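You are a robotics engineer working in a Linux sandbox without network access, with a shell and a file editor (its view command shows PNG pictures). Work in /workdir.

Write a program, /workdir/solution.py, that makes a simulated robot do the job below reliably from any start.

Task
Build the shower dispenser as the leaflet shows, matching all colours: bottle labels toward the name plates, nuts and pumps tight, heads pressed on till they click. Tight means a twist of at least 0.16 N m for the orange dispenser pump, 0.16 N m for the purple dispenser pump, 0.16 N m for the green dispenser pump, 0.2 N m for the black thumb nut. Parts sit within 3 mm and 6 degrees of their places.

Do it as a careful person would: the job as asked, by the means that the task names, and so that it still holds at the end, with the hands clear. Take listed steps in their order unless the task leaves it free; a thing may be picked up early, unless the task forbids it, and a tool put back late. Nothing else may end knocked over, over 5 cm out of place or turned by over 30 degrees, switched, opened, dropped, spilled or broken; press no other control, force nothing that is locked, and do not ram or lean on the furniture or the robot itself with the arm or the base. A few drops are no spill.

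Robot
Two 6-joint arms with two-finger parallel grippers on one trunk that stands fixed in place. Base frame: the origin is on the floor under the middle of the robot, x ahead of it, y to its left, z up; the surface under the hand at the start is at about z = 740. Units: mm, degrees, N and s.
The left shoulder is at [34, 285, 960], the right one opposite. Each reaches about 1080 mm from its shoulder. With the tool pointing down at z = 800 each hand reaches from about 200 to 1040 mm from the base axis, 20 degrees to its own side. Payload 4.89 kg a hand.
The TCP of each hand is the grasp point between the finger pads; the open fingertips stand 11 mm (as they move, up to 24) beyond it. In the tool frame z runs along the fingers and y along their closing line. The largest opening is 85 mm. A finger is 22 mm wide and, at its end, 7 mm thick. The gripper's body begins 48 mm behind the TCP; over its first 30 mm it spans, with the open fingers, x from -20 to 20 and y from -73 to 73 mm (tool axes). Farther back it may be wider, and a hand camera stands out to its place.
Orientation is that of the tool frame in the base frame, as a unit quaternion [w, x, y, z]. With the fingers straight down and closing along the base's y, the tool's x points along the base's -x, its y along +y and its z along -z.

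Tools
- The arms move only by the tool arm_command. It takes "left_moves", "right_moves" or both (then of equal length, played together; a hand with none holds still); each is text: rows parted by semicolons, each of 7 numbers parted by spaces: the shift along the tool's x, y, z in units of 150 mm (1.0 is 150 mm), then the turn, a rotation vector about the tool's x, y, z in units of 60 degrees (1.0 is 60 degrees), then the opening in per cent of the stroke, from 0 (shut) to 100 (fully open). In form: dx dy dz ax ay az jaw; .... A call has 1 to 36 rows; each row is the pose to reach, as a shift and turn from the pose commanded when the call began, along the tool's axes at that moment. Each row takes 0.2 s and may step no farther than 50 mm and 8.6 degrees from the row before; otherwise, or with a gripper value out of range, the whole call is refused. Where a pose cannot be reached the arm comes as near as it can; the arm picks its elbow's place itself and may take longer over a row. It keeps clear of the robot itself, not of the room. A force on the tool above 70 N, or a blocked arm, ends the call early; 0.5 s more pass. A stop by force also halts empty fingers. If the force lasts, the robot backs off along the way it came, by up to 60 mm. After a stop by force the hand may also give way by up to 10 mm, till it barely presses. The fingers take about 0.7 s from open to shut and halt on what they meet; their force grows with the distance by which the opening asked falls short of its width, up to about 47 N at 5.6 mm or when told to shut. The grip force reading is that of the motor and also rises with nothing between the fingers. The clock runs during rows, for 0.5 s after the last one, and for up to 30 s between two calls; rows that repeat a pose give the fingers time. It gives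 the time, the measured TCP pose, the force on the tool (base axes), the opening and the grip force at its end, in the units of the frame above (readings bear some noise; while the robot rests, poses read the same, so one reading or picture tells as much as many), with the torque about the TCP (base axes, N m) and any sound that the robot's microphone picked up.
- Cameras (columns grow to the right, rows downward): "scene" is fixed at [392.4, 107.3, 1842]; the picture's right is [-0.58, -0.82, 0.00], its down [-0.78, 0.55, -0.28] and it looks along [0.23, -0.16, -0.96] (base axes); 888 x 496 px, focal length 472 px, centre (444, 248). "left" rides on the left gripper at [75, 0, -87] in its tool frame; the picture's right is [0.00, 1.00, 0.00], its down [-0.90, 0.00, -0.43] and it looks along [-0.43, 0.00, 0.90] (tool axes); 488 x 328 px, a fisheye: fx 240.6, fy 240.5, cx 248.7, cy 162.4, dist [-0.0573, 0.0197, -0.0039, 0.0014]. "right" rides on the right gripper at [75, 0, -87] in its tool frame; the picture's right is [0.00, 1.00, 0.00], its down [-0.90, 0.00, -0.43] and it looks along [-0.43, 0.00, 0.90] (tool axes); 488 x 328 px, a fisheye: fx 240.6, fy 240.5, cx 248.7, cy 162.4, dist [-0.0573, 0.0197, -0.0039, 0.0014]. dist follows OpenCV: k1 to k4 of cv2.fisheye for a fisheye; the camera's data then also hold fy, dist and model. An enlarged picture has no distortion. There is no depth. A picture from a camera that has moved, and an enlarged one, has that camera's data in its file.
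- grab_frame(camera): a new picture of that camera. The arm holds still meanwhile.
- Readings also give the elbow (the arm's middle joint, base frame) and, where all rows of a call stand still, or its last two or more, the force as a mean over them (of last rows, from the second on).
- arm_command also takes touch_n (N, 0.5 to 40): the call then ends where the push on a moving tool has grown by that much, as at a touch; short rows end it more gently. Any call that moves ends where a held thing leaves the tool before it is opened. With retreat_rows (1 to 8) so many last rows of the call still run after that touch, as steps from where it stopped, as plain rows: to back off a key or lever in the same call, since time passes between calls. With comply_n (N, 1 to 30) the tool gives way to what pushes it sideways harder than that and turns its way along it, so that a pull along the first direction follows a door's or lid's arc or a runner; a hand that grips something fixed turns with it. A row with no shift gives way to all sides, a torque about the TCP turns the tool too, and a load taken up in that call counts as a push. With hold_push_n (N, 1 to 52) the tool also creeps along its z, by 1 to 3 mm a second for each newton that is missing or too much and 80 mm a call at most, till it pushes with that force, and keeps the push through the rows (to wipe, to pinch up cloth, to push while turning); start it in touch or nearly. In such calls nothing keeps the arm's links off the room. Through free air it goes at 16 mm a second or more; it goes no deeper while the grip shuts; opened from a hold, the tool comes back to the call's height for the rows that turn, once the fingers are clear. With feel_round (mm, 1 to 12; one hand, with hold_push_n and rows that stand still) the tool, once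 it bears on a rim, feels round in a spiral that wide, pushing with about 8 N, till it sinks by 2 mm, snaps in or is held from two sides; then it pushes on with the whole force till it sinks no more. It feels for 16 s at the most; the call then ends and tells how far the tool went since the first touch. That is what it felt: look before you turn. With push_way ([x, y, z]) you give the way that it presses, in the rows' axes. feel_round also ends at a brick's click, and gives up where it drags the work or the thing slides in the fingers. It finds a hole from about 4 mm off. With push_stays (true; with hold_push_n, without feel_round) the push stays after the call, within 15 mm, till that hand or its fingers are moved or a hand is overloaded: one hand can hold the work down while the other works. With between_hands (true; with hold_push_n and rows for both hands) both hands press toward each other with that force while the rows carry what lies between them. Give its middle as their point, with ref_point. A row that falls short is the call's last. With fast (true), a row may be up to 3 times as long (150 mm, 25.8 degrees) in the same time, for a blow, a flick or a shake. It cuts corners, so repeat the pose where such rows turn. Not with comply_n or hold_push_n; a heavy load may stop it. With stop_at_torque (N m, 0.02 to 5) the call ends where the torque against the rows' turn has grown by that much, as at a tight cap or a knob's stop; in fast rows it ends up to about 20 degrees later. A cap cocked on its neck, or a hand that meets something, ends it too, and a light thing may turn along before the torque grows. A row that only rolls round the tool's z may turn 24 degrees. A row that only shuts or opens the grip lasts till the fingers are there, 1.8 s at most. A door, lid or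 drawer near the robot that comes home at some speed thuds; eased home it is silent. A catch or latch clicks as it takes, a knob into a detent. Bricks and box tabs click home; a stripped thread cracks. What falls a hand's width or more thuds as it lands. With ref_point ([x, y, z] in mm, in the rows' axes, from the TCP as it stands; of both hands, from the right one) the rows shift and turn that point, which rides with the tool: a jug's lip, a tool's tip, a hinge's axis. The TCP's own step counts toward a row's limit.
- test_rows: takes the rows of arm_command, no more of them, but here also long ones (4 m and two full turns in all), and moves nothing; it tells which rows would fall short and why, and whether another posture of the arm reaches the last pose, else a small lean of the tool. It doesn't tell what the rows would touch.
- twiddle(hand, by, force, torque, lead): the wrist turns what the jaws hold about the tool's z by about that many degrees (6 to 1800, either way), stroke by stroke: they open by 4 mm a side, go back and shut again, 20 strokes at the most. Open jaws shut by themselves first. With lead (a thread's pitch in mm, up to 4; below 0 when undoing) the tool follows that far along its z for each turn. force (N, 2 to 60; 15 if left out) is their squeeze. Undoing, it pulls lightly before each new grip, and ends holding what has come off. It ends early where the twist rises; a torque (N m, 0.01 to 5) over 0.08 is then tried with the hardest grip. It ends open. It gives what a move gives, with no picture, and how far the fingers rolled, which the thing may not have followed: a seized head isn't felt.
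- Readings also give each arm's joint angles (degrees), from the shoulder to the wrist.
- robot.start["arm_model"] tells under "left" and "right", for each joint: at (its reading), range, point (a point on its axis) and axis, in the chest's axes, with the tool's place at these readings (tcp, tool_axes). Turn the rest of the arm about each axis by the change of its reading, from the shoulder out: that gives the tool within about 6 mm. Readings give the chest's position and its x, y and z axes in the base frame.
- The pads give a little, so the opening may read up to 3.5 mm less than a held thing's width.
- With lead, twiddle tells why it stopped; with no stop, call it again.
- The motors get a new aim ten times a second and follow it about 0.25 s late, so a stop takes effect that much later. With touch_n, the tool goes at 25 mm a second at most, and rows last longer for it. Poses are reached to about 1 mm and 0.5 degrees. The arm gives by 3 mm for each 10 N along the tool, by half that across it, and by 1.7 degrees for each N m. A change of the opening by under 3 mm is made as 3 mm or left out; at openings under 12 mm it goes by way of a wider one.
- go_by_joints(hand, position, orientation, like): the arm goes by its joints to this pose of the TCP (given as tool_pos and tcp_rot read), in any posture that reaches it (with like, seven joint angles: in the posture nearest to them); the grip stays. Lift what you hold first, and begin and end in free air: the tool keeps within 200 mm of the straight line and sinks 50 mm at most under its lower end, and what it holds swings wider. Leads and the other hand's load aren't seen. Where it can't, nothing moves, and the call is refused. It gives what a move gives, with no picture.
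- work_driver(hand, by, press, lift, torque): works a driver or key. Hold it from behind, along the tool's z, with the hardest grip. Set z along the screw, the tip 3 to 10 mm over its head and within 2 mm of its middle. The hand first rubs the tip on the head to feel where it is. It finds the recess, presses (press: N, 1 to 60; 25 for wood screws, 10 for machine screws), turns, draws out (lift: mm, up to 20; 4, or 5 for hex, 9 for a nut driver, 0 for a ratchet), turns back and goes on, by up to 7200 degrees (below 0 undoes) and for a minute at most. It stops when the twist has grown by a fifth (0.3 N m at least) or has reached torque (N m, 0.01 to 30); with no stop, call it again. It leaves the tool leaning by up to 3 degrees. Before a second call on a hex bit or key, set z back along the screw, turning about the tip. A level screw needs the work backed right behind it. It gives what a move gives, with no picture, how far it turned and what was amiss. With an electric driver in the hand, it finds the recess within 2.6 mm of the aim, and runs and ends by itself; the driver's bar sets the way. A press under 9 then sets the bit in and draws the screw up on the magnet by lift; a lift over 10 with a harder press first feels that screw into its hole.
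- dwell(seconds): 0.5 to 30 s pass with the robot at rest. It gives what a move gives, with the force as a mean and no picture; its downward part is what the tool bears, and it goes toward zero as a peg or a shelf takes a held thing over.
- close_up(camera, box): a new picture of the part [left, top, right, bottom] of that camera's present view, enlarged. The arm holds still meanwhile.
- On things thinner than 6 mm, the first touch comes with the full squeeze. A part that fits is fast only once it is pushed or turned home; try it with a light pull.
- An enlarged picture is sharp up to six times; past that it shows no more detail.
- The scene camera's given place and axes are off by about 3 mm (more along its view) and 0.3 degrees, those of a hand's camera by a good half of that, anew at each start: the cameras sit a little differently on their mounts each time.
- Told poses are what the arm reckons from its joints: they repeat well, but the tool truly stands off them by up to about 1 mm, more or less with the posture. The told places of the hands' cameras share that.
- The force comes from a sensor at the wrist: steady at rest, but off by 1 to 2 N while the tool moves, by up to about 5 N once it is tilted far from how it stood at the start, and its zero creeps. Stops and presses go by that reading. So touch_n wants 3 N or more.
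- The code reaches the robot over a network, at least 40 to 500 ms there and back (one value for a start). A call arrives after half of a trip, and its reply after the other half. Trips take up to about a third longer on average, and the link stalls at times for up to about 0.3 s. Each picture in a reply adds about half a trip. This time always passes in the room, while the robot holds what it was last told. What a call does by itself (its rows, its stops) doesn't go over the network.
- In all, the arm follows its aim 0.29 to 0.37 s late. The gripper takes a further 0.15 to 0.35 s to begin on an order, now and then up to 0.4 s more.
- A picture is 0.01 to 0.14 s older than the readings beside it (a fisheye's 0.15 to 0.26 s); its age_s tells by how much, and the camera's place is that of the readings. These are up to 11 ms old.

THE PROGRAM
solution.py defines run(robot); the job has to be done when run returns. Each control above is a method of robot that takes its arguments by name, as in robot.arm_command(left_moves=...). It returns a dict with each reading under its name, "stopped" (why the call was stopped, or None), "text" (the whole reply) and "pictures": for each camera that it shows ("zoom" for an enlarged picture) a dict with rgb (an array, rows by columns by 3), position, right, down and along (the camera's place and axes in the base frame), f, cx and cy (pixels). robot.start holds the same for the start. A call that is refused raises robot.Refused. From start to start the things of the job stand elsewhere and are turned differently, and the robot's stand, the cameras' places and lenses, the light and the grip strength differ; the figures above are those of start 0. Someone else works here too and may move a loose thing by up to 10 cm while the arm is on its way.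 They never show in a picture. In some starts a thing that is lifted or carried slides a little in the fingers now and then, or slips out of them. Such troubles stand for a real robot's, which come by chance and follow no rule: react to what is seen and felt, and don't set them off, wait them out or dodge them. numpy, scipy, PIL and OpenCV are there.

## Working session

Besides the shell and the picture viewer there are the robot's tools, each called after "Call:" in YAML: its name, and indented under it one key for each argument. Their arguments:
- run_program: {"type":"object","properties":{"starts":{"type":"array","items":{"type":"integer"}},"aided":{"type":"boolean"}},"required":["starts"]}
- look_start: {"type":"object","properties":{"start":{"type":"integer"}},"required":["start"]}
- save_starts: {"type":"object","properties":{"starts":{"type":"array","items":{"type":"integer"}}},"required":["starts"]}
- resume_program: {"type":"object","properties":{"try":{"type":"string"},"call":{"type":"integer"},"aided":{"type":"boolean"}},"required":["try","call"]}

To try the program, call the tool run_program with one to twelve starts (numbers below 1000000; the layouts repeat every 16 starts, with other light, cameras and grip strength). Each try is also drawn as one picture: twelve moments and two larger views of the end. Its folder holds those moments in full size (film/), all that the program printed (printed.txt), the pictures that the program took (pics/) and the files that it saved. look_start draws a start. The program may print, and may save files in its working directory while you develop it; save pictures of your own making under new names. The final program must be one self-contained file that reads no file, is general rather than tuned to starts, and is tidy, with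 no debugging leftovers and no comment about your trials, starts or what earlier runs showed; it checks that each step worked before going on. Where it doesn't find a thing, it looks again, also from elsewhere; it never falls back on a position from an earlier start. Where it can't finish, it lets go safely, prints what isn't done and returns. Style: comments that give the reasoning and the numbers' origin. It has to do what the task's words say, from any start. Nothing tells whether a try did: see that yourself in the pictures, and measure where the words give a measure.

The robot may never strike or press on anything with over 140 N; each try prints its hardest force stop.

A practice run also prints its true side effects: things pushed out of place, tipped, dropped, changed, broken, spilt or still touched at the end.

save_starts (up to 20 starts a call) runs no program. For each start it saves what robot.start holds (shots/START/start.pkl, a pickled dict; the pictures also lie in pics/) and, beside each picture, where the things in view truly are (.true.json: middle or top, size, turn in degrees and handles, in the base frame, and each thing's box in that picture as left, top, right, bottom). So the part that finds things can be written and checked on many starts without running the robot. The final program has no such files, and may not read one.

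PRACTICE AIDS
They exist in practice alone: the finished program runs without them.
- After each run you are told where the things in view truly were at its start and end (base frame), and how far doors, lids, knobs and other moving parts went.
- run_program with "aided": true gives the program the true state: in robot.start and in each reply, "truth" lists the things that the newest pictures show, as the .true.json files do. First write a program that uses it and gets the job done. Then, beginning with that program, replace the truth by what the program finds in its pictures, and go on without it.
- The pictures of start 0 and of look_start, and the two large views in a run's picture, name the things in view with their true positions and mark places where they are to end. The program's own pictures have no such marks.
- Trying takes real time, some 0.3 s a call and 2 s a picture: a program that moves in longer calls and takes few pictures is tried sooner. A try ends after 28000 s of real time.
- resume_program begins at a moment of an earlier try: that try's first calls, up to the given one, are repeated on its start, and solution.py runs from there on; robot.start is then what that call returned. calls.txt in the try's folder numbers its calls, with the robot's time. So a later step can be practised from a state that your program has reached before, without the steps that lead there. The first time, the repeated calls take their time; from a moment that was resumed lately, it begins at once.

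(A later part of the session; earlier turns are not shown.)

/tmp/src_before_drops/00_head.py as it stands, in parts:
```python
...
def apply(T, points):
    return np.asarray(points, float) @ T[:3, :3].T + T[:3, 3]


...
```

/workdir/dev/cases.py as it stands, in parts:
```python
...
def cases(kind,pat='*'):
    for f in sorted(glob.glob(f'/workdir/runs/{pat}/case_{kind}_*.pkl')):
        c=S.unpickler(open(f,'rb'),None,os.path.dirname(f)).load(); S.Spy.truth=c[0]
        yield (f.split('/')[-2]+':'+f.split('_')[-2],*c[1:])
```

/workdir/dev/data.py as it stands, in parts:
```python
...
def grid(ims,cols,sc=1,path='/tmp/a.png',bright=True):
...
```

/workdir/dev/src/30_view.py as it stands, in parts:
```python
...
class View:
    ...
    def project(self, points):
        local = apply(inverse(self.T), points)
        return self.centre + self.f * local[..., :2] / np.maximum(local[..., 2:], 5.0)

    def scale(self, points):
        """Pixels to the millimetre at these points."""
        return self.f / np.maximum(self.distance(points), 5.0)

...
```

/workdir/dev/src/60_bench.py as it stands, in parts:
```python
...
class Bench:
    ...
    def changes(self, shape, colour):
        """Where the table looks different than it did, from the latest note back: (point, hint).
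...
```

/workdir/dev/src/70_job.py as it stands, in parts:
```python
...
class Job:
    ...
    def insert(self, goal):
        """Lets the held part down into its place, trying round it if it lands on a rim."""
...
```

Call:
run_program:
  starts: [99,101,102,104,105,106,107,108,109,110,111,112]
  aided: true

```text
start 99: the program ran to its end; ended at 1835 s after 567 calls; force stops 0; side effects: none; picture: runs/024_start99/film.png
truly, at the start (base frame, mm): orange dispenser bottle middle [688.0, 261.0, 809.0], turned -11.0 degrees; purple dispenser bottle middle [722.0, 520.0, 762.0], turned 125.0 degrees; green dispenser bottle middle [784.0, 381.0, 809.0], turned 43.0 degrees; dispenser spacer tube middle [635.0, 370.0, 796.0], turned -90.0 degrees; dispenser spacer tube middle [635.0, 290.0, 796.0], turned -90.0 degrees; dispenser lock bar middle [540.0, 60.0, 765.0], turned -90.0 degrees; orange dispenser pump middle [745.0, -220.0, 809.0], turned -90.0 degrees; orange pump head middle [586.0, -279.0, 758.0], turned 139.0 degrees; purple dispenser pump middle [745.0, -286.0, 809.0], turned -90.0 degrees; purple pump head middle [474.0, 27.0, 758.0], turned 27.0 degrees; green dispenser pump middle [745.0, -154.0, 809.0], turned -90.0 degrees; green pump head middle [657.0, -371.0, 749.0], turned -136.0 degrees; black thumb nut middle [508.0, 394.0, 756.0], turned 82.0 degrees; black thumb nut middle [647.0, -186.0, 756.0], turned -1.0 degrees; dispenser parts board middle [635.0, 60.0, 782.0], turned -90.0 degrees; dispenser bracket middle [680.0, 60.0, 809.0], turned -90.0 degrees
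truly, at the end (base frame, mm): orange dispenser bottle middle [680.0, 118.0, 814.0], turned -89.0 degrees; purple dispenser bottle middle [680.0, 60.0, 814.0], turned -90.0 degrees; green dispenser bottle middle [680.0, 3.0, 814.0], turned -89.0 degrees; dispenser spacer tube middle [679.0, 165.0, 801.0], turned -158.0 degrees; dispenser spacer tube middle [680.0, -43.0, 801.0], turned -143.0 degrees; dispenser lock bar middle [680.0, 59.0, 853.0], turned -90.0 degrees; orange dispenser pump middle [680.0, 118.0, 846.0], turned -69.0 degrees; orange pump head middle [673.0, 118.0, 897.0], turned -90.0 degrees; purple dispenser pump middle [680.0, 60.0, 846.0], turned -82.0 degrees; purple pump head middle [673.0, 60.0, 897.0], turned -90.0 degrees; green dispenser pump middle [680.0, 3.0, 846.0], turned -64.0 degrees; green pump head middle [673.0, 3.0, 897.0], turned -91.0 degrees; black thumb nut middle [680.0, 164.0, 864.0], turned 54.0 degrees; black thumb nut middle [680.0, -44.0, 864.0], turned -22.0 degrees
purple bottle: it is not to be found
The dispenser is built.
clock 1835.1 calls 567

start 101: the program ran to its end; ended at 2368 s after 743 calls; force stops 0; side effects: none; picture: runs/024_start101/film.png
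truly, at the start (base frame, mm): orange dispenser bottle middle [629.0, 196.0, 809.0], turned -172.0 degrees; purple dispenser bottle middle [655.0, 339.0, 809.0], turned 52.0 degrees; green dispenser bottle middle [791.0, 281.0, 809.0], turned 116.0 degrees; dispenser spacer tube middle [735.0, 320.0, 796.0], turned -90.0 degrees; dispenser spacer tube middle [735.0, 240.0, 796.0], turned -90.0 degrees; dispenser lock bar middle [640.0, 10.0, 765.0], turned -90.0 degrees; orange dispenser pump middle [845.0, -270.0, 809.0], turned -90.0 degrees; orange pump head middle [704.0, -330.0, 758.0], turned -90.0 degrees; purple dispenser pump middle [845.0, -336.0, 809.0], turned -90.0 degrees; purple pump head middle [566.0, -41.0, 749.0], turned 60.0 degrees; green dispenser pump middle [845.0, -204.0, 809.0], turned -90.0 degrees; green pump head middle [631.0, -236.0, 758.0], turned 140.0 degrees; black thumb nut middle [555.0, 282.0, 752.0], turned -83.0 degrees; black thumb nut middle [653.0, -319.0, 756.0], turned -81.0 degrees; dispenser parts board middle [735.0, 10.0, 782.0], turned -90.0 degrees; dispenser bracket middle [780.0, 10.0, 809.0], turned -90.0 degrees
truly, at the end (base frame, mm): orange dispenser bottle middle [780.0, 69.0, 814.0], turned -89.0 degrees; purple dispenser bottle middle [780.0, 11.0, 814.0], turned -89.0 degrees; green dispenser bottle middle [780.0, -47.0, 814.0], turned -89.0 degrees; dispenser spacer tube middle [780.0, 114.0, 801.0], turned -143.0 degrees; dispenser spacer tube middle [780.0, -93.0, 801.0], turned -159.0 degrees; dispenser lock bar middle [780.0, 11.0, 853.0], turned -90.0 degrees; orange dispenser pump middle [780.0, 69.0, 846.0], turned -87.0 degrees; orange pump head middle [773.0, 69.0, 897.0], turned -90.0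 degrees; purple dispenser pump middle [780.0, 11.0, 846.0], turned -84.0 degrees; purple pump head middle [773.0, 11.0, 897.0], turned -89.0 degrees; green dispenser pump middle [780.0, -47.0, 846.0], turned -116.0 degrees; green pump head middle [773.0, -47.0, 897.0], turned -89.0 degrees; black thumb nut middle [780.0, 114.0, 864.0], turned -169.0 degrees; black thumb nut middle [780.0, -94.0, 864.0], turned -80.0 degrees
right spacer: the left arm did not arrive: stopped in row 5 (left hand): the held thing left the tool; the commanded pose is now the measured one
left spacer: the left arm did not arrive: stopped in row 5 (left hand): the held thing left the tool; the commanded pose is now the measured one
lock bar: the left arm did not arrive: stopped in row 11 (left hand): the held thing left the tool; the commanded pose is now the measured one
lock bar: it does not go in
left nut: no way for the left arm
The dispenser is built.
clock 2368.3 calls 743

start 102: the program ran to its end; ended at 1782 s after 541 calls; force stops 0; side effects: none; picture: runs/024_start102/film.png
truly, at the start (base frame, mm): orange dispenser bottle middle [778.0, 121.0, 809.0], turned -90.0 degrees; purple dispenser bottle middle [695.0, 425.0, 762.0], turned 27.0 degrees; green dispenser bottle middle [471.0, 14.0, 809.0], turned 139.0 degrees; dispenser spacer tube middle [635.0, 270.0, 796.0], turned -90.0 degrees; dispenser spacer tube middle [635.0, 190.0, 796.0], turned -90.0 degrees; dispenser lock bar middle [540.0, -40.0, 765.0], turned -90.0 degrees; orange dispenser pump middle [745.0, -320.0, 809.0], turned -90.0 degrees; orange pump head middle [679.0, -364.0, 758.0], turned -135.0 degrees; purple dispenser pump middle [745.0, -386.0, 809.0], turned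 -90.0 degrees; purple pump head middle [487.0, -381.0, 758.0], turned 127.0 degrees; green dispenser pump middle [745.0, -254.0, 809.0], turned -90.0 degrees; green pump head middle [626.0, -472.0, 749.0], turned 162.0 degrees; black thumb nut middle [767.0, 269.0, 756.0], turned -28.0 degrees; black thumb nut middle [687.0, -285.0, 756.0], turned -174.0 degrees; dispenser parts board middle [635.0, -40.0, 782.0], turned -90.0 degrees; dispenser bracket middle [680.0, -40.0, 809.0], turned -90.0 degrees
truly, at the end (base frame, mm): orange dispenser bottle middle [681.0, 18.0, 814.0], turned -90.0 degrees; purple dispenser bottle middle [680.0, -40.0, 814.0], turned -89.0 degrees; green dispenser bottle middle [680.0, -98.0, 814.0], turned -89.0 degrees; dispenser spacer tube middle [680.0, 64.0, 801.0], turned -142.0 degrees; dispenser spacer tube middle [680.0, -144.0, 801.0], turned -144.0 degrees; dispenser lock bar middle [680.0, -41.0, 853.0], turned -90.0 degrees; orange dispenser pump middle [681.0, 18.0, 846.0], turned -60.0 degrees; orange pump head middle [673.0, 18.0, 897.0], turned -90.0 degrees; purple dispenser pump middle [680.0, -40.0, 846.0], turned -72.0 degrees; purple pump head middle [673.0, -40.0, 897.0], turned -91.0 degrees; green dispenser pump middle [680.0, -98.0, 846.0], turned -65.0 degrees; green pump head middle [673.0, -98.0, 897.0], turned -91.0 degrees; black thumb nut middle [680.0, 64.0, 864.0], turned -36.0 degrees; black thumb nut middle [680.0, -144.0, 864.0], turned -143.0 degrees
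The dispenser is built.
clock 1781.9 calls 541

start 104: the program ran to its end; ended at 2704 s after 965 calls; force stops 0; side effects: none; picture: runs/024_start104/film.png
truly, at the start (base frame, mm): orange dispenser bottle middle [695.0, 305.0, 809.0], turned -90.0 degrees; purple dispenser bottle middle [643.0, 428.0, 809.0], turned -150.0 degrees; green dispenser bottle middle [445.0, 322.0, 809.0], turned 158.0 degrees; dispenser spacer tube middle [585.0, 420.0, 796.0], turned -90.0 degrees; dispenser spacer tube middle [585.0, 340.0, 796.0], turned -90.0 degrees; dispenser lock bar middle [490.0, 110.0, 765.0], turned -90.0 degrees; orange dispenser pump middle [695.0, -170.0, 809.0], turned -90.0 degrees; orange pump head middle [632.0, -185.0, 758.0], turned -25.0 degrees; purple dispenser pump middle [695.0, -236.0, 809.0], turned -90.0 degrees; purple pump head middle [747.0, -134.0, 758.0], turned 90.0 degrees; green dispenser pump middle [695.0, -104.0, 809.0], turned -90.0 degrees; green pump head middle [470.0, -267.0, 758.0], turned -8.0 degrees; black thumb nut middle [631.0, 349.0, 756.0], turned -46.0 degrees; black thumb nut middle [548.0, -296.0, 752.0], turned 175.0 degrees; dispenser parts board middle [585.0, 110.0, 782.0], turned -90.0 degrees; dispenser bracket middle [630.0, 110.0, 809.0], turned -90.0 degrees
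truly, at the end (base frame, mm): orange dispenser bottle middle [481.0, 288.0, 814.0], turned -120.0 degrees; purple dispenser bottle middle [452.0, 239.0, 814.0], turned -120.0 degrees; green dispenser bottle middle [422.0, 188.0, 814.0], turned -120.0 degrees; dispenser spacer tube middle [504.0, 329.0, 801.0], turned -56.0 degrees; dispenser spacer tube middle [400.0, 148.0, 801.0], turned 175.0 degrees; dispenser lock bar middle [452.0, 238.0, 853.0], turned -120.0 degrees; orange dispenser pump middle [695.0, -169.0, 809.0], turned -90.0 degrees; orange pump head middle [632.0, -184.0, 758.0], turned -25.0 degrees; purple dispenser pump middle [695.0, -235.0, 809.0], turned -90.0 degrees; purple pump head middle [747.0, -133.0, 758.0], turned 90.0 degrees; green dispenser pump middle [695.0, -103.0, 809.0], turned -90.0 degrees; green pump head middle [470.0, -266.0, 758.0], turned -8.0 degrees; black thumb nut middle [504.0, 329.0, 864.0], turned -99.0 degrees; black thumb nut middle [399.0, 149.0, 864.0], turned 91.0 degrees; dispenser bracket middle [451.0, 239.0, 809.0], turned -120.0 degrees; dispenser parts board middle [585.0, 111.0, 782.0], turned -90.0 degrees
left nut: it sits askew
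left nut: it is not to be found
left nut: it is not to be found
Traceback (most recent call last):
  File "solution.py", line 441, in call
    self.read(getattr(self.robot, control)(**arguments))
              ~~~~~~~~~~~~~~~~~~~~~~~~~~~~^^^^^^^^^^^^^
  File "solution.py", line 2339, in f
    if Spy.clock>LIMIT and not hasattr(Spy,'over'): Spy.over=1; raise TimeoutError
                                                                ^^^^^^^^^^^^^^^^^^
TimeoutError

clock 2703.4 calls 965

start 105: the program ran to its end; ended at 1824 s after 547 calls; force stops 0; side effects: none; picture: runs/024_start105/film.png
truly, at the start (base frame, mm): orange dispenser bottle middle [532.0, 141.0, 809.0], turned 9.0 degrees; purple dispenser bottle middle [817.0, 312.0, 762.0], turned 42.0 degrees; green dispenser bottle middle [502.0, 241.0, 809.0], turned 99.0 degrees; dispenser spacer tube middle [585.0, 270.0, 796.0], turned -90.0 degrees; dispenser spacer tube middle [585.0, 190.0, 796.0], turned -90.0 degrees; dispenser lock bar middle [490.0, -40.0, 765.0], turned -90.0 degrees; orange dispenser pump middle [695.0, -320.0, 809.0], turned -90.0 degrees; orange pump head middle [588.0, -422.0, 758.0], turned -111.0 degrees; purple dispenser pump middle [695.0, -386.0, 809.0], turned -90.0 degrees; purple pump head middle [404.0, -137.0, 749.0], turned -111.0 degrees; green dispenser pump middle [695.0, -254.0, 809.0], turned -90.0 degrees; green pump head middle [489.0, -296.0, 758.0], turned 37.0 degrees; black thumb nut middle [434.0, 164.0, 756.0], turned 9.0 degrees; black thumb nut middle [482.0, -349.0, 756.0], turned -117.0 degrees; dispenser parts board middle [585.0, -40.0, 782.0], turned -90.0 degrees; dispenser bracket middle [630.0, -40.0,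 809.0], turned -90.0 degrees
truly, at the end (base frame, mm): orange dispenser bottle middle [631.0, 19.0, 814.0], turned -90.0 degrees; purple dispenser bottle middle [631.0, -39.0, 814.0], turned -90.0 degrees; green dispenser bottle middle [631.0, -97.0, 814.0], turned -89.0 degrees; dispenser spacer tube middle [630.0, 65.0, 801.0], turned -146.0 degrees; dispenser spacer tube middle [631.0, -143.0, 801.0], turned -146.0 degrees; dispenser lock bar middle [630.0, -39.0, 853.0], turned -90.0 degrees; orange dispenser pump middle [631.0, 19.0, 846.0], turned -72.0 degrees; orange pump head middle [624.0, 19.0, 897.0], turned -90.0 degrees; purple dispenser pump middle [631.0, -39.0, 846.0], turned -77.0 degrees; purple pump head middle [624.0, -39.0, 897.0], turned -90.0 degrees; green dispenser pump middle [631.0, -97.0, 846.0], turned -97.0 degrees; green pump head middle [624.0, -97.0, 897.0], turned -91.0 degrees; black thumb nut middle [631.0, 65.0, 864.0], turned -5.0 degrees; black thumb nut middle [631.0, -143.0, 864.0], turned -140.0 degrees
The dispenser is built.
clock 1823.5 calls 547

start 106: the program ran to its end; ended at 2016 s after 559 calls; force stops 0; side effects: none; picture: runs/024_start106/film.png
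truly, at the start (base frame, mm): orange dispenser bottle middle [794.0, 122.0, 809.0], turned 66.0 degrees; purple dispenser bottle middle [618.0, 304.0, 809.0], turned 164.0 degrees; green dispenser bottle middle [894.0, 333.0, 809.0], turned 114.0 degrees; dispenser spacer tube middle [735.0, 270.0, 796.0], turned -90.0 degrees; dispenser spacer tube middle [735.0, 190.0, 796.0], turned -90.0 degrees; dispenser lock bar middle [640.0, -40.0, 765.0], turned -90.0 degrees; orange dispenser pump middle [845.0, -320.0, 809.0], turned -90.0 degrees; orange pump head middle [700.0, -407.0, 758.0], turned 9.0 degrees; purple dispenser pump middle [845.0, -386.0, 809.0], turned -90.0 degrees; purple pump head middle [578.0, -178.0, 758.0], turned -106.0 degrees; green dispenser pump middle [845.0, -254.0, 809.0], turned -90.0 degrees; green pump head middle [806.0, -445.0, 749.0], turned -59.0 degrees; black thumb nut middle [813.0, 230.0, 756.0], turned 115.0 degrees; black thumb nut middle [648.0, -440.0, 749.0], turned 99.0 degrees; dispenser parts board middle [735.0, -40.0, 782.0], turned -90.0 degrees; dispenser bracket middle [780.0, -40.0, 809.0], turned -90.0 degrees
truly, at the end (base frame, mm): orange dispenser bottle middle [780.0, 18.0, 814.0], turned -89.0 degrees; purple dispenser bottle middle [781.0, -39.0, 814.0], turned -90.0 degrees; green dispenser bottle middle [781.0, -98.0, 814.0], turned -90.0 degrees; dispenser spacer tube middle [781.0, 63.0, 801.0], turned -152.0 degrees; dispenser spacer tube middle [780.0, -144.0, 801.0], turned -144.0 degrees; dispenser lock bar middle [780.0, -40.0, 853.0], turned -90.0 degrees; orange dispenser pump middle [780.0, 18.0, 846.0], turned -78.0 degrees; orange pump head middle [773.0, 18.0, 897.0], turned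 -90.0 degrees; purple dispenser pump middle [781.0, -39.0, 846.0], turned -60.0 degrees; purple pump head middle [774.0, -39.0, 897.0], turned -89.0 degrees; green dispenser pump middle [781.0, -98.0, 846.0], turned -63.0 degrees; green pump head middle [773.0, -98.0, 897.0], turned -91.0 degrees; black thumb nut middle [780.0, 64.0, 864.0], turned 87.0 degrees; black thumb nut middle [780.0, -144.0, 864.0], turned 13.0 degrees
lock bar: the right arm did not arrive: stopped in row 6 (right hand): the held thing left the tool; the commanded pose is now the measured one
The dispenser is built.
clock 2015.4 calls 559

start 107: the program ran to its end; ended at 1364 s after 521 calls; force stops 0; side effects: none; picture: runs/024_start107/film.png
truly, at the start (base frame, mm): orange dispenser bottle middle [685.0, 213.0, 809.0], turned 106.0 degrees; purple dispenser bottle middle [693.0, 297.0, 809.0], turned -165.0 degrees; green dispenser bottle middle [548.0, 346.0, 809.0], turned 139.0 degrees; dispenser spacer tube middle [635.0, 320.0, 796.0], turned -90.0 degrees; dispenser spacer tube middle [635.0, 240.0, 796.0], turned -90.0 degrees; dispenser lock bar middle [540.0, 10.0, 765.0], turned -90.0 degrees; orange dispenser pump middle [745.0, -270.0, 809.0], turned -90.0 degrees; orange pump head middle [558.0, -326.0, 758.0], turned -159.0 degrees; purple dispenser pump middle [745.0, -336.0, 809.0], turned -90.0 degrees; purple pump head middle [488.0, -209.0, 758.0], turned 83.0 degrees; green dispenser pump middle [745.0, -204.0, 809.0], turned -90.0 degrees; green pump head middle [717.0, -422.0, 749.0], turned 146.0 degrees; black thumb nut middle [586.0, 269.0, 756.0], turned 33.0 degrees; black thumb nut middle [618.0, -354.0, 756.0], turned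 -93.0 degrees; dispenser bracket middle [680.0, 10.0, 809.0], turned -90.0 degrees; dispenser parts board middle [635.0, 10.0, 782.0], turned -90.0 degrees
truly, at the end (base frame, mm): orange dispenser bottle middle [680.0, 67.0, 814.0], turned -90.0 degrees; purple dispenser bottle middle [680.0, 9.0, 814.0], turned -90.0 degrees; green dispenser bottle middle [681.0, -49.0, 814.0], turned -90.0 degrees; dispenser spacer tube middle [643.0, 281.0, 796.0], turned -85.0 degrees; dispenser spacer tube middle [680.0, -94.0, 801.0], turned -152.0 degrees; dispenser lock bar middle [540.0, 10.0, 765.0], turned -90.0 degrees; orange dispenser pump middle [745.0, -270.0, 809.0], turned -90.0 degrees; orange pump head middle [558.0, -326.0, 758.0], turned -159.0 degrees; purple dispenser pump middle [745.0, -336.0, 809.0], turned -90.0 degrees; purple pump head middle [488.0, -209.0, 758.0], turned 83.0 degrees; green dispenser pump middle [745.0, -204.0, 809.0], turned -90.0 degrees; green pump head middle [717.0, -422.0, 749.0], turned 146.0 degrees; black thumb nut middle [586.0, 269.0, 756.0], turned 33.0 degrees; black thumb nut middle [618.0, -354.0, 756.0], turned -93.0 degrees
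left spacer: the left arm did not arrive: stopped in row 11 (left hand): the held thing left the tool; the commanded pose is now the measured one
left spacer: it is not to be found
left spacer: it is not to be found
left spacer: it is not to be found
left spacer: it is not to be found
left spacer: it is not to be found
left spacer: it is not to be found
Not done: left spacer, lock bar, left nut, right nut, orange pump, purple pump, green pump, orange head, purple head, green head
clock 1363.8 calls 521

start 108: the program ran to its end; ended at 1931 s after 590 calls; force stops 0; side effects: none; picture: runs/024_start108/film.png
truly, at the start (base frame, mm): orange dispenser bottle middle [705.0, 68.0, 809.0], turned -19.0 degrees; purple dispenser bottle middle [750.0, 336.0, 809.0], turned 66.0 degrees; green dispenser bottle middle [839.0, 320.0, 809.0], turned -59.0 degrees; dispenser spacer tube middle [735.0, 270.0, 796.0], turned -90.0 degrees; dispenser spacer tube middle [735.0, 190.0, 796.0], turned -90.0 degrees; dispenser lock bar middle [640.0, -40.0, 765.0], turned -90.0 degrees; orange dispenser pump middle [845.0, -320.0, 809.0], turned -90.0 degrees; orange pump head middle [774.0, -470.0, 749.0], turned -172.0 degrees; purple dispenser pump middle [845.0, -386.0, 809.0], turned -90.0 degrees; purple pump head middle [583.0, -379.0, 758.0], turned -81.0 degrees; green dispenser pump middle [845.0, -254.0, 809.0], turned -90.0 degrees; green pump head middle [757.0, -357.0, 758.0], turned 101.0 degrees; black thumb nut middle [618.0, 184.0, 756.0], turned -50.0 degrees; black thumb nut middle [800.0, -410.0, 756.0], turned -174.0 degrees; dispenser parts board middle [735.0, -40.0, 782.0], turned -90.0 degrees; dispenser bracket middle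 [780.0, -40.0, 809.0], turned -90.0 degrees
truly, at the end (base frame, mm): orange dispenser bottle middle [781.0, 18.0, 814.0], turned -89.0 degrees; purple dispenser bottle middle [781.0, -39.0, 814.0], turned -89.0 degrees; green dispenser bottle middle [781.0, -97.0, 814.0], turned -90.0 degrees; dispenser spacer tube middle [780.0, 64.0, 801.0], turned -141.0 degrees; dispenser spacer tube middle [780.0, -144.0, 801.0], turned -156.0 degrees; dispenser lock bar middle [781.0, -40.0, 853.0], turned -90.0 degrees; orange dispenser pump middle [781.0, 18.0, 846.0], turned -37.0 degrees; orange pump head middle [774.0, 19.0, 897.0], turned -92.0 degrees; purple dispenser pump middle [781.0, -39.0, 846.0], turned -66.0 degrees; purple pump head middle [773.0, -39.0, 897.0], turned -90.0 degrees; green dispenser pump middle [781.0, -97.0, 846.0], turned -68.0 degrees; green pump head middle [773.0, -97.0, 897.0], turned -90.0 degrees; black thumb nut middle [781.0, 64.0, 864.0], turned -53.0 degrees; black thumb nut middle [780.0, -144.0, 864.0], turned 168.0 degrees
lock bar: the right arm did not arrive: stopped in row 5 (right hand): the held thing left the tool; the commanded pose is now the measured one
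The dispenser is built.
clock 1930.5 calls 590

start 109: the program ran to its end; ended at 1793 s after 568 calls; force stops 0; side effects: none; picture: runs/024_start109/film.png
truly, at the start (base frame, mm): orange dispenser bottle middle [880.0, 132.0, 809.0], turned 35.0 degrees; purple dispenser bottle middle [841.0, 323.0, 809.0], turned 11.0 degrees; green dispenser bottle middle [605.0, 237.0, 809.0], turned 76.0 degrees; dispenser spacer tube middle [735.0, 270.0, 796.0], turned -90.0 degrees; dispenser spacer tube middle [735.0, 190.0, 796.0], turned -90.0 degrees; dispenser lock bar middle [640.0, -40.0, 765.0], turned -90.0 degrees; orange dispenser pump middle [845.0, -320.0, 809.0], turned -90.0 degrees; orange pump head middle [845.0, -480.0, 749.0], turned -47.0 degrees; purple dispenser pump middle [845.0, -386.0, 809.0], turned -90.0 degrees; purple pump head middle [582.0, -156.0, 758.0], turned 134.0 degrees; green dispenser pump middle [845.0, -254.0, 809.0], turned -90.0 degrees; green pump head middle [779.0, -440.0, 749.0], turned 3.0 degrees; black thumb nut middle [666.0, 294.0, 756.0], turned -25.0 degrees; black thumb nut middle [636.0, -370.0, 756.0], turned -48.0 degrees; dispenser parts board middle [735.0, -40.0, 782.0], turned -90.0 degrees; dispenser bracket middle [780.0, -40.0, 809.0], turned -90.0 degrees
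truly, at the end (base frame, mm): orange dispenser bottle middle [781.0, 19.0, 814.0], turned -89.0 degrees; purple dispenser bottle middle [780.0, -39.0, 814.0], turned -89.0 degrees; green dispenser bottle middle [780.0, -97.0, 814.0], turned -89.0 degrees; dispenser spacer tube middle [781.0, 65.0, 801.0], turned -157.0 degrees; dispenser spacer tube middle [780.0, -144.0, 801.0], turned -147.0 degrees; dispenser lock bar middle [780.0, -39.0, 853.0], turned -90.0 degrees; orange dispenser pump middle [781.0, 19.0, 846.0], turned -75.0 degrees; orange pump head middle [773.0, 19.0, 897.0], turned -90.0 degrees; purple dispenser pump middle [780.0, -39.0, 846.0], turned -66.0 degrees; purple pump head middle [773.0, -39.0, 897.0], turned -90.0 degrees; green dispenser pump middle [780.0, -97.0, 846.0], turned -67.0 degrees; green pump head middle [773.0, -97.0, 897.0], turned -90.0 degrees; black thumb nut middle [780.0, 64.0, 864.0], turned -33.0 degrees; black thumb nut middle [780.0, -144.0, 864.0], turned -36.0 degrees
green head: the right arm did not arrive: stopped in row 28 (right hand): the held thing left the tool; the commanded pose is now the measured one
The dispenser is built.
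clock 1792.8 calls 568

start 110: the program ran to its end; ended at 1719 s after 532 calls; force stops 0; side effects: none; picture: runs/024_start110/film.png
truly, at the start (base frame, mm): orange dispenser bottle middle [726.0, 143.0, 809.0], turned -80.0 degrees; purple dispenser bottle middle [634.0, 317.0, 809.0], turned 169.0 degrees; green dispenser bottle middle [825.0, 279.0, 762.0], turned 117.0 degrees; dispenser spacer tube middle [585.0, 270.0, 796.0], turned -90.0 degrees; dispenser spacer tube middle [585.0, 190.0, 796.0], turned -90.0 degrees; dispenser lock bar middle [490.0, -40.0, 765.0], turned -90.0 degrees; orange dispenser pump middle [695.0, -320.0, 809.0], turned -90.0 degrees; orange pump head middle [615.0, -327.0, 758.0], turned 93.0 degrees; purple dispenser pump middle [695.0, -386.0, 809.0], turned -90.0 degrees; purple pump head middle [428.0, -265.0, 758.0], turned 160.0 degrees; green dispenser pump middle [695.0, -254.0, 809.0], turned -90.0 degrees; green pump head middle [563.0, -479.0, 749.0], turned -57.0 degrees; black thumb nut middle [627.0, 179.0, 756.0], turned -10.0 degrees; black thumb nut middle [489.0, -273.0, 756.0], turned 117.0 degrees; dispenser bracket middle [630.0, -40.0, 809.0], turned -90.0 degrees; dispenser parts board middle [585.0, -40.0, 782.0], turned -90.0 degrees
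truly, at the end (base frame, mm): orange dispenser bottle middle [631.0, 19.0, 814.0], turned -89.0 degrees; purple dispenser bottle middle [631.0, -39.0, 814.0], turned -90.0 degrees; green dispenser bottle middle [631.0, -97.0, 814.0], turned -90.0 degrees; dispenser spacer tube middle [630.0, 64.0, 801.0], turned -144.0 degrees; dispenser spacer tube middle [630.0, -143.0, 801.0], turned -152.0 degrees; dispenser lock bar middle [630.0, -39.0, 853.0], turned -90.0 degrees; orange dispenser pump middle [631.0, 19.0, 846.0], turned -75.0 degrees; orange pump head middle [623.0, 19.0, 897.0], turned -90.0 degrees; purple dispenser pump middle [631.0, -39.0, 846.0], turned -74.0 degrees; purple pump head middle [623.0, -39.0, 897.0], turned -91.0 degrees; green dispenser pump middle [631.0, -97.0, 846.0], turned -54.0 degrees; green pump head middle [624.0, -97.0, 897.0], turned -90.0 degrees; black thumb nut middle [631.0, 65.0, 864.0], turned -3.0 degrees; black thumb nut middle [630.0, -143.0, 864.0], turned 99.0 degrees
The dispenser is built.
clock 1718.7 calls 532

start 111: the program ran to its end; ended at 1763 s after 528 calls; force stops 0; side effects: none; picture: runs/024_start111/film.png
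truly, at the start (base frame, mm): orange dispenser bottle middle [622.0, 243.0, 809.0], turned 65.0 degrees; purple dispenser bottle middle [619.0, 433.0, 809.0], turned 103.0 degrees; green dispenser bottle middle [784.0, 274.0, 809.0], turned -175.0 degrees; dispenser spacer tube middle [685.0, 370.0, 796.0], turned -90.0 degrees; dispenser spacer tube middle [685.0, 290.0, 796.0], turned -90.0 degrees; dispenser lock bar middle [590.0, 60.0, 765.0], turned -90.0 degrees; orange dispenser pump middle [795.0, -220.0, 809.0], turned -90.0 degrees; purple dispenser pump middle [795.0, -286.0, 809.0], turned -90.0 degrees; purple pump head middle [511.0, 56.0, 749.0], turned 48.0 degrees; green dispenser pump middle [795.0, -154.0, 809.0], turned -90.0 degrees; green pump head middle [699.0, -286.0, 758.0], turned -60.0 degrees; black thumb nut middle [510.0, 197.0, 749.0], turned 109.0 degrees; black thumb nut middle [627.0, -175.0, 756.0], turned 18.0 degrees; dispenser parts board middle [685.0, 60.0, 782.0], turned -90.0 degrees; dispenser bracket middle [730.0, 60.0, 809.0], turned -90.0 degrees
truly, at the end (base frame, mm): orange dispenser bottle middle [731.0, 119.0, 814.0], turned -90.0 degrees; purple dispenser bottle middle [730.0, 60.0, 814.0], turned -89.0 degrees; green dispenser bottle middle [730.0, 3.0, 814.0], turned -89.0 degrees; dispenser spacer tube middle [730.0, 164.0, 801.0], turned -145.0 degrees; dispenser spacer tube middle [730.0, -43.0, 801.0], turned -148.0 degrees; dispenser lock bar middle [730.0, 61.0, 853.0], turned -90.0 degrees; orange dispenser pump middle [731.0, 119.0, 846.0], turned -65.0 degrees; orange pump head middle [724.0, 119.0, 897.0], turned -91.0 degrees; purple dispenser pump middle [730.0, 60.0, 846.0], turned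 -81.0 degrees; purple pump head middle [723.0, 60.0, 897.0], turned -90.0 degrees; green dispenser pump middle [730.0, 3.0, 846.0], turned -96.0 degrees; green pump head middle [723.0, 3.0, 897.0], turned -90.0 degrees; black thumb nut middle [730.0, 164.0, 864.0], turned 94.0 degrees; black thumb nut middle [730.0, -44.0, 864.0], turned 0.0 degrees
The dispenser is built.
clock 1763.0 calls 528

start 112: the program ran to its end; ended at 1883 s after 616 calls; force stops 0; side effects: none; picture: runs/024_start112/film.png
truly, at the start (base frame, mm): orange dispenser bottle middle [531.0, 77.0, 809.0], turned 67.0 degrees; purple dispenser bottle middle [601.0, 291.0, 809.0], turned 132.0 degrees; green dispenser bottle middle [471.0, 197.0, 809.0], turned -111.0 degrees; dispenser spacer tube middle [635.0, 220.0, 796.0], turned -90.0 degrees; dispenser spacer tube middle [635.0, 140.0, 796.0], turned -90.0 degrees; dispenser lock bar middle [540.0, -90.0, 765.0], turned -90.0 degrees; orange dispenser pump middle [745.0, -370.0, 809.0], turned -90.0 degrees; orange pump head middle [744.0, -524.0, 749.0], turned -120.0 degrees; purple dispenser pump middle [745.0, -436.0, 809.0], turned -90.0 degrees; purple pump head middle [786.0, -338.0, 758.0], turned -176.0 degrees; green dispenser pump middle [745.0, -304.0, 809.0], turned -90.0 degrees; green pump head middle [610.0, -343.0, 758.0], turned -95.0 degrees; black thumb nut middle [463.0, 23.0, 752.0], turned 31.0 degrees; black thumb nut middle [544.0, -446.0, 756.0], turned 134.0 degrees; dispenser parts board middle [635.0, -90.0, 782.0], turned -90.0 degrees; dispenser bracket middle [680.0, -90.0, 809.0], turned -90.0 degrees
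truly, at the end (base frame, mm): orange dispenser bottle middle [681.0, -30.0, 814.0], turned -90.0 degrees; purple dispenser bottle middle [681.0, -88.0, 814.0], turned -90.0 degrees; green dispenser bottle middle [681.0, -147.0, 814.0], turned -90.0 degrees; dispenser spacer tube middle [680.0, 15.0, 801.0], turned -144.0 degrees; dispenser spacer tube middle [680.0, -193.0, 801.0], turned -55.0 degrees; dispenser lock bar middle [680.0, -89.0, 853.0], turned -90.0 degrees; orange dispenser pump middle [681.0, -30.0, 846.0], turned -85.0 degrees; orange pump head middle [674.0, -30.0, 897.0], turned -90.0 degrees; purple dispenser pump middle [681.0, -88.0, 846.0], turned -95.0 degrees; purple pump head middle [674.0, -88.0, 897.0], turned -90.0 degrees; green dispenser pump middle [681.0, -147.0, 846.0], turned -61.0 degrees; green pump head middle [673.0, -147.0, 897.0], turned -90.0 degrees; black thumb nut middle [680.0, 15.0, 864.0], turned 11.0 degrees; black thumb nut middle [680.0, -193.0, 864.0], turned 147.0 degrees
The dispenser is built.
clock 1883.1 calls 616
```

```bash
cd /workdir/runs; awk '/===== left nut/{f=1} f' 024_start104/dev.txt | cut -c1-230 | head -90
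```

```text
 297    701 ===== left nut
 301    709 recognise bla-nut (632.0 348.8 755.4) yaw 156.9 tilt 1.4 | err (1.0 -0.2 -0.6) ttilt 0 sup 0.56 cpu 2.6
 301    709 measure left bla-nut (631.4 348.9 756.2) yaw 157.0 tilt 0.0 | err (0.4 -0.1 0.2) ttilt 0 sup 0.56 cpu 2.9
 301    709 plan left w 26 open 42 tip (0.0 0.0 3.0) yaw/lean 7 0 -> 0 0
 305    720 measure_seat (630.5 212.9 857.2) yaw 0.5 vs nominal (-0.9 -2.0 0.0) sup 0.57
 313    736 watch w 26.0  sup 0.57 bla-nut (632.4 348.9 756.2) yaw 152.2 tilt 0.3 | err (1.4 -0.1 0.2) ttilt 0
 315    740 watch w 26.0  sup 0.68 bla-nut (630.6 212.7 906.2) yaw 150.7 tilt 0.3 | err (1.6 -0.3 0.2) ttilt 1
 318    748    . arm_ l [630.5, 213.2, 895.5] F [-0.7, -0.3, 0.7] w 26.0 
 318    748 lower 4.3
 320    749 watch w 26.0  sup 0.69 bla-nut (630.7 213.0 879.6) yaw 150.7 tilt 0.2 | err (0.7 0.0 0.6) ttilt 0
 322    755    . arm_ l [631.3, 213.4, 891.5] F [-0.5, -0.2, 1.3] w 26.0 
 322    755 lower 0.3
 323    821    . twid l [631.4, 214.1, 888.3] F [-0.3, -0.3, 0.7] w 38.9 fingers rolled: 1060.0|strokes: 7
 324    885    . twid l [631.0, 213.6, 886.5] F [-1.0, -0.4, 0.8] w 38.9 fingers rolled: 900.0|strokes: 6
 325    921    . twid l [630.5, 213.8, 886.3] F [-0.4, -0.2, 1.1] w 38.4 fingers rolled: 202.0|strokes: 4|stopped: the twist at the wrist rose to the torque asked for
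 331    931   ! inspect it sits askew
 331    931 ===== right nut
 335    938 recognise no bla-nut at (630.5 213.3 864.5)
 335    938 measure left None sup 0.00
 340    951 recognise bla-nut (547.2 -295.5 752.6) yaw -89.9 tilt 90.3 | err (-0.8 0.5 0.6) ttilt 90 sup 0.70 cpu 2.6
 340    951 measure right bla-nut (547.2 -295.5 752.6) yaw -89.9 tilt 90.3 | err (-0.8 0.5 0.6) ttilt 90 sup 0.70 cpu 3.0
 340    951 plan none
 340    951 plan none
 340    951 move_aside 0 False
 340    951 plan right w 26 open 42 tip (8.0 -0.7 9.0) yaw/lean 85 0 -> -0 0
 348    973 watch w 24.1  sup 0.61 bla-nut (545.6 -295.8 752.5) yaw -90.2 tilt 90.6 | err (-0.4 0.2 0.5) ttilt 90
 350    978 watch w 24.1  sup 0.69 bla-nut (525.4 -139.2 910.4) yaw -174.4 tilt 90.2 | err (0.4 -0.2 0.4) ttilt 90
 353    991    . arm_ r [522.9, -140.3, 778.6] F [0.1, -0.1, 1.2] w 24.1 
 353    991 lower -0.4
 355    995 move_aside 1 True cpu 2.3
 355    995 ===== right nut
 359   1003 recognise bla-nut (524.9 -140.3 761.9) yaw -176.5 tilt 90.4 | err (-0.1 0.7 0.9) ttilt 90 sup 0.70 cpu 2.3
 359   1003 measure right bla-nut (524.9 -140.3 761.9) yaw -176.5 tilt 90.4 | err (-0.1 0.7 0.9) ttilt 90 sup 0.70 cpu 2.5
 359   1003 plan none
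 359   1003 plan right w 26 open 42 tip (4.3 -0.3 13.4) yaw/lean -0 30 -> -64 60
 367   1022 watch w 24.1  sup 0.72 bla-nut (523.5 -139.9 761.9) yaw -177.1 tilt 90.5 | err (-1.5 0.1 0.9) ttilt 90
 369   1029 watch w 24.1 SLIP (0.6 0.5) (1.9) sup 0.72 bla-nut (524.5 -139.3 907.1) yaw 119.9 tilt 1.6 | err (0.5 -0.3 2.1) ttilt 0
 372   1042    . arm_ r [531.4, -154.4, 777.2] F [1.0, -0.4, 0.4] w 24.1 
 372   1042 lower 1.9
 374   1045 move_aside 0 True
 374   1045 ===== right nut
 378   1055 recognise bla-nut (523.9 -139.5 756.1) yaw 108.0 tilt 0.2 | err (-0.1 0.5 0.1) ttilt 0 sup 0.69 cpu 2.7
 378   1055 measure right bla-nut (523.9 -139.4 756.2) yaw 108.4 tilt 0.0 | err (-0.1 0.6 0.2) ttilt 0 sup 0.69 cpu 3.0
 378   1055 plan right w 26 open 42 tip (0.0 0.0 3.0) yaw/lean 18 0 -> 60 0
 382   1068 measure_seat (630.6 5.8 857.2) yaw 0.5 vs nominal (-2.6 -1.1 0.0) sup 0.65
 390   1086 watch w 25.2  sup 0.63 bla-nut (523.8 -138.9 756.2) yaw 107.8 tilt 0.2 | err (-0.2 0.1 0.2) ttilt 0
 392   1090 watch w 25.2  sup 0.67 bla-nut (630.2 7.4 905.6) yaw 150.8 tilt 0.1 | err (0.2 0.4 -0.4) ttilt 0
 395   1098    . arm_ r [630.4, 5.9, 891.3] F [-0.3, -0.5, -0.1] w 25.2 
 395   1098 lower 0.0
 396   1164    . twid r [630.1, 5.6, 889.3] F [-0.2, 0.7, 0.7] w 38.1 fingers rolled: 1090.0|strokes: 7
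 397   1228    . twid r [630.1, 5.7, 886.6] F [0.1, 0.2, -0.2] w 38.4 fingers rolled: 900.0|strokes: 6
 398   1256    . twid r [630.3, 5.7, 886.1] F [0.1, -0.1, 0.0] w 37.2 fingers rolled: 142.0|strokes: 3|stopped: the twist at the wrist rose to the torque asked for
 404   1265 inspect right nut: high -0.0 turned 0.0 bla-nut (630.5 5.7 864.2) yaw -3.3 tilt 0.4 | err (0.5 -0.3 0.2) ttilt 0 sup 0.76 paint [0.86, 0.98]
 404   1265 ===== left nut
 413   1285   changes
 415   1292   examine (-63.1 -244.3 10.0) 22.19526718357965
 419   1301 recognise no bla-nut at (521.3 -134.1 759.2)
 419   1301   examine (19.3 -80.6 110.8) 22.19526718357965
 423   1309 recognise no bla-nut at (604.0 29.5 860.0)
 423   1309   examine (-38.6 -404.3 1.4) 22.19526718357965
 427   1318 recognise no bla-nut at (545.6 -294.2 750.6)
 427   1318   examine (43.2 239.5 10.4) 22.19526718357965
 432   1332 recognise no bla-nut at (628.2 349.5 759.6)
 432   1332   examine (39.5 105.2 115.7) 22.19526718357965
 436   1340 recognise bla-nut (633.1 215.8 860.3) yaw -111.4 tilt 30.4 | err (3.1 2.8 -3.7) ttilt 0 sup 0.53
 436   1340 survey loose 7 missing [] cpu 7.3
 436   1340   truth black thumb nut -52.0 0 rel (45.2 103.0 114.8)
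 436   1340   truth black thumb nut 121.0 0 rel (45.4 -104.0 114.8)
 440   1348 recognise no bla-nut at (632.9 215.4 861.2)
 440   1348 measure left None sup 0.41
 450   1372   changes
 452   1379   examine (-62.5 -244.3 10.1) 22.19526718357965
 456   1388 recognise no bla-nut at (521.9 -134.1 759.3)
 456   1388   examine (19.3 -81.0 110.9) 22.19526718357965
 460   1396 recognise no bla-nut at (603.9 29.0 860.1)
 460   1396   examine (-39.0 -404.6 1.3) 22.19526718357965
 464   1405 recognise no bla-nut at (545.2 -294.4 750.5)
 464   1405   examine (42.8 240.4 10.1) 22.19526718357965
 469   1419 recognise no bla-nut at (627.8 350.4 759.3)
 469   1419   examine (39.3 105.2 115.7) 22.19526718357965
 473   1427 recognise bla-nut (630.9 213.2 864.0) yaw -120.3 tilt 0.5 | err (0.9 0.2 -0.0) ttilt 0 sup 0.74
 473   1427 survey loose 7 missing [] cpu 7.4
 473   1427   truth black thumb nut -52.0 0 rel (45.2 103.0 114.8)
 473   1427   truth black thumb nut 121.0 0 rel (45.4 -104.0 114.8)
 473   1427 ===== left nut
 477   1436 recognise no bla-nut at (630.9 213.2 864.9)
 477   1436 measure left None sup 0.00
 487   1461   changes
 489   1467   examine (-62.7 -244.2 10.1) 22.19526718357965
 493   1476 recognise no bla-nut at (521.7 -134.0 759.3)
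```

```bash
cd /workdir/runs; awk '/===== left spacer/{f=1} f' 024_start107/dev.txt | cut -c1-230 | head -50; echo; grep -B14 -A12 "not to be found" 024_start99/dev.txt | cut -c1-200 | head -60
```

```text
 188    468 ===== left spacer
 193    481 measure left -spacer (635.5 319.6 796.6) yaw 4.9 tilt 0.0 | err (0.5 -0.4 0.6) ttilt 0 sup 0.69
 193    481 plan left w 15 open 31 tip (0.0 0.0 69.0) yaw/lean -10 0 -> -75 0 cpu 4.0
 197    492 measure_seat (680.5 113.9 754.1) yaw -0.2 vs nominal (-0.1 0.5 0.0) sup 0.83
 205    507 watch w 14.8  sup 0.77 -spacer (635.4 319.9 796.6) yaw 6.6 tilt 0.3 | err (0.4 -0.1 0.6) ttilt 0
 206    511    . arm_ l [655.9, 226.8, 992.7] F [-0.1, 0.3, -0.3] w 0.0 heard: thud
 206    511   ! carry the left arm did not arrive: stopped in row 11 (left hand): the held thing left the tool; the commanded pose is now the measured one
 222    542 recognise no -spacer at (634.7 239.9 796.6)
 222    542 measure left None sup 0.29
 226    549 recognise no -spacer at (634.6 319.9 796.6)
 226    549 measure left None sup 0.30
 226    549   changes
 228    556   examine (36.6 102.8 56.0) 56.088460154178364
 232    565 recognise no -spacer at (671.4 112.7 805.1) cpu 13.0
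 232    565 survey loose 9 missing ['-spacer'] cpu 17.8
 232    565   truth dispenser spacer tube -85.0 0 rel (8.4 271.1 46.9)
 232    565   truth dispenser spacer tube -152.0 0 rel (45.1 -103.9 51.9)
 232    565 ===== left spacer
 246    607 recognise no -spacer at (634.7 239.9 796.6)
 246    607 measure left None sup 0.31
 250    614 recognise no -spacer at (634.6 319.9 796.6)
 250    614 measure left None sup 0.33
 250    614   changes
 252    621   examine (38.8 98.6 41.9) 56.088460154178364
 256    631 recognise no -spacer at (673.6 108.5 791.0) cpu 12.8
 256    631 survey loose 9 missing ['-spacer'] cpu 17.6
 256    631   truth dispenser spacer tube -85.0 0 rel (8.4 271.1 46.9)
 256    631   truth dispenser spacer tube -152.0 0 rel (45.1 -103.9 51.9)
 270    673 recognise no -spacer at (634.7 239.9 796.6)
 270    673 measure left None sup 0.28
 274    680 recognise no -spacer at (634.6 319.9 796.6)
 274    680 measure left None sup 0.30
 274    680   changes
 276    687   examine (38.9 98.8 41.8) 56.088460154178364
 280    697 recognise no -spacer at (673.6 108.7 790.9) cpu 11.7
 280    697 survey loose 9 missing ['-spacer'] cpu 16.7
 280    697   truth dispenser spacer tube -85.0 0 rel (8.4 271.1 46.9)
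 280    697   truth dispenser spacer tube -152.0 0 rel (45.1 -103.9 51.9)
 280    697 ===== left spacer
 294    739 recognise no -spacer at (634.7 239.9 796.6)
 294    739 measure left None sup 0.30
 298    745 recognise no -spacer at (634.6 319.9 796.6)
 298    745 measure left None sup 0.33
 298    745   changes
 300    752   examine (38.2 98.6 41.6) 56.088460154178364
 304    762 recognise no -spacer at (672.9 108.5 790.7) cpu 12.7
 304    762 survey loose 9 missing ['-spacer'] cpu 17.4
 304    762   truth dispenser spacer tube -85.0 0 rel (8.4 271.1 46.9)
 304    762   truth dispenser spacer tube -152.0 0 rel (45.1 -103.9 51.9)
 318    804 recognise no -spacer at (634.7 239.9 796.6)
```

```bash
cd /workdir/dev; cat cases.py data.py t_chg.py; ls ../runs/024_start107/case_chg*
```

```text
import sys,glob,os
sys.path.insert(0,'/workdir')
import solution as S
from solution import *
from data import grid,overlay
def cases(kind,pat='*'):
    for f in sorted(glob.glob(f'/workdir/runs/{pat}/case_{kind}_*.pkl')):
        c=S.unpickler(open(f,'rb'),None,os.path.dirname(f)).load(); S.Spy.truth=c[0]
        yield (f.split('/')[-2]+':'+f.split('_')[-2],*c[1:])
import pickle,glob,numpy as np,cv2
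def load(s,run='00[789]'):
    f=sorted(glob.glob(f'/workdir/runs/{run}_start{s}/log.pkl'))[-1]
    return pickle.load(open(f,'rb'))
def grid(ims,cols,sc=1,path='/tmp/a.png',bright=True):
    out=[]
    for im in ims:
        if bright: im=(np.clip(im/max(80,np.percentile(im,99.5)),0,1)**.75*255).astype('u1')
        out.append(cv2.resize(im,None,fx=sc,fy=sc,interpolation=cv2.INTER_AREA))
    h=max(i.shape[0] for i in out);w=max(i.shape[1] for i in out)
    M=np.zeros((h*((len(out)+cols-1)//cols),w*cols,3),'u1')
    for k,i in enumerate(out): M[k//cols*h:k//cols*h+i.shape[0],k%cols*w:k%cols*w+i.shape[1]]=i
    cv2.imwrite(path,M[...,::-1])
import sys; sys.path.insert(0,'/workdir')
def shape_of(n,S):
    for k,sh in (('bottle',S.BOTTLE),('spacer',S.SPACER),('bar',S.BAR),('nut',S.NUT),('head',S.HEAD),('dispenser pump',S.PUMP),('bracket',S.BRACKET)):
        if k in n: return sh
def box_centre(t):
    p=t.shape.points; return t.T[:3,:3]@((p.min(0)+p.max(0))/2)+t.T[:3,3]
def overlay(view,things):
    import solution as S
    im=(np.clip(view.rgb/max(80,np.percentile(view.rgb,99.5)),0,1)**.75*255).astype('u1').copy()
    h=view.hidden(things[0].middle)
    im[h]=im[h]//2+np.array([60,0,0],'u1')
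    for t in things:
        P,uv,n,o=S.edges(t,view)
        for p,q,oo in zip(uv,n,o):
            d=np.array([q[1],-q[0]])*2.5
            cv2.line(im,tuple(((p-d)*8).astype(int)),tuple(((p+d)*8).astype(int)),(255,0,0) if oo else (0,0,255),1,cv2.LINE_AA,3)
    return im
def mkviews(s,S,run='00[789]',cal=True):
    log,truth=load(s,run); cams={'left':S.Camera(),'right':S.Camera(),None:S.Camera()}
    B=np.array([*[t for t in truth if 'board' in t['name']][0]['centre'][:2],749]); out=[]; done=set()
    for tag,side,T,aim,w,c,tr in log:
        hand=[S.Thing(S.Shape(S.finger_blocks(w)+S.HAND_BODY[:1]),T)] if side else []
        v=S.View(c,cams[side],hand); out.append((tag,side,v)); v.truth=tr
        if side not in done:
            m=v.draw([S.Thing(S.BOARD,S.pose(B))]); cams[side].tint=np.median(v.chroma[m],0); done.add(side)
    for side in ('left','right') if cal else ():
        vs=[v.behind([]) for tag,sd,v in out if tag=='calib' and sd==side]
        bar=S.Thing(S.BAR,S.pose(B+S.BAR_AT)); br=S.Thing(S.BRACKET,S.pose(B+S.BRACKET_AT))
        bar,=S.calibrate([bar],vs,cams[side],(4,3,2,1.5))
        br=br.at(S.shifted(bar.T,S.BRACKET_AT-S.BAR_AT)); br,q2=S.slide(br,vs,(3,3,0),.5)
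        S.calibrate([bar,br],vs,cams[side],(1.5,1.2,1,1,1))
    return out,truth,B,cams
import sys; sys.path.insert(0,'/workdir/dev')
from cases import *
ims=[]
for tag,kind,now,notes,known,board,truths in cases('chg',sys.argv[1]):
    e=notes[-1][0]; rise=now.tone(1)-e.tone(1); d=np.abs(rise-np.median(rise,(0,1))).max(2)
    print(tag,np.median(rise,(0,1)),np.percentile(d,[50,90,99]))
    ims+=[e.rgb.astype('u1'),now.rgb.astype('u1'),np.dstack([np.clip(128+500*(rise-np.median(rise,(0,1))),0,255)]).astype('u1')]
    if len(ims)>=6: break
cv2.imwrite('/tmp/a.png',np.hstack([np.vstack([x[:,150:800] for x in ims[:3]]),np.vstack([x[:,150:800] for x in ims[3:6]])])[...,::-1])
../runs/024_start107/case_chg_0232_29.pkl
../runs/024_start107/case_chg_0256_33.pkl
../runs/024_start107/case_chg_0280_37.pkl
../runs/024_start107/case_chg_0304_41.pkl
../runs/024_start107/case_chg_0328_45.pkl
../runs/024_start107/case_chg_0352_49.pkl
../runs/024_start107/case_chg_0376_53.pkl
../runs/024_start107/case_chg_0400_57.pkl
../runs/024_start107/case_chg_0424_61.pkl
../runs/024_start107/case_chg_0448_65.pkl
../runs/024_start107/case_chg_0472_69.pkl
../runs/024_start107/case_chg_0496_73.pkl
../runs/024_start107/case_chg_0520_77.pkl
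```

```bash
cd /workdir/dev; cat > t_chg.py <<'EOF'
import sys; sys.path.insert(0,'/workdir/dev')
from cases import *
for tag,kind,now,notes,known,board,truths in cases('chg',sys.argv[1]):
    if len(sys.argv)>2 and sys.argv[2] not in tag: continue
    e=notes[-1][0]; ch=now.changes(e); print(tag,now.eye,now.scale(board[:3,3]))
    uv=now.project(apply(board,[(x,y,z) for x in(-165,165) for y in (-390,390) for z in (0,120)])); a=np.maximum(uv.min(0)-10,0).astype(int); b=(uv.max(0)+10).astype(int)
    cut=lambda x:x[a[1]:b[1],a[0]:b[0]]
    grid([cut(e),cut(now.rgb),cut(np.dstack([np.clip(ch*600,0,255)]*3))],2,2.2); break
EOF
python3 t_chg.py 024_start107
```

```text
024_start107:0232 [ 154.53663549  352.00992924 1674.39995337] 0.5825368622620167
```

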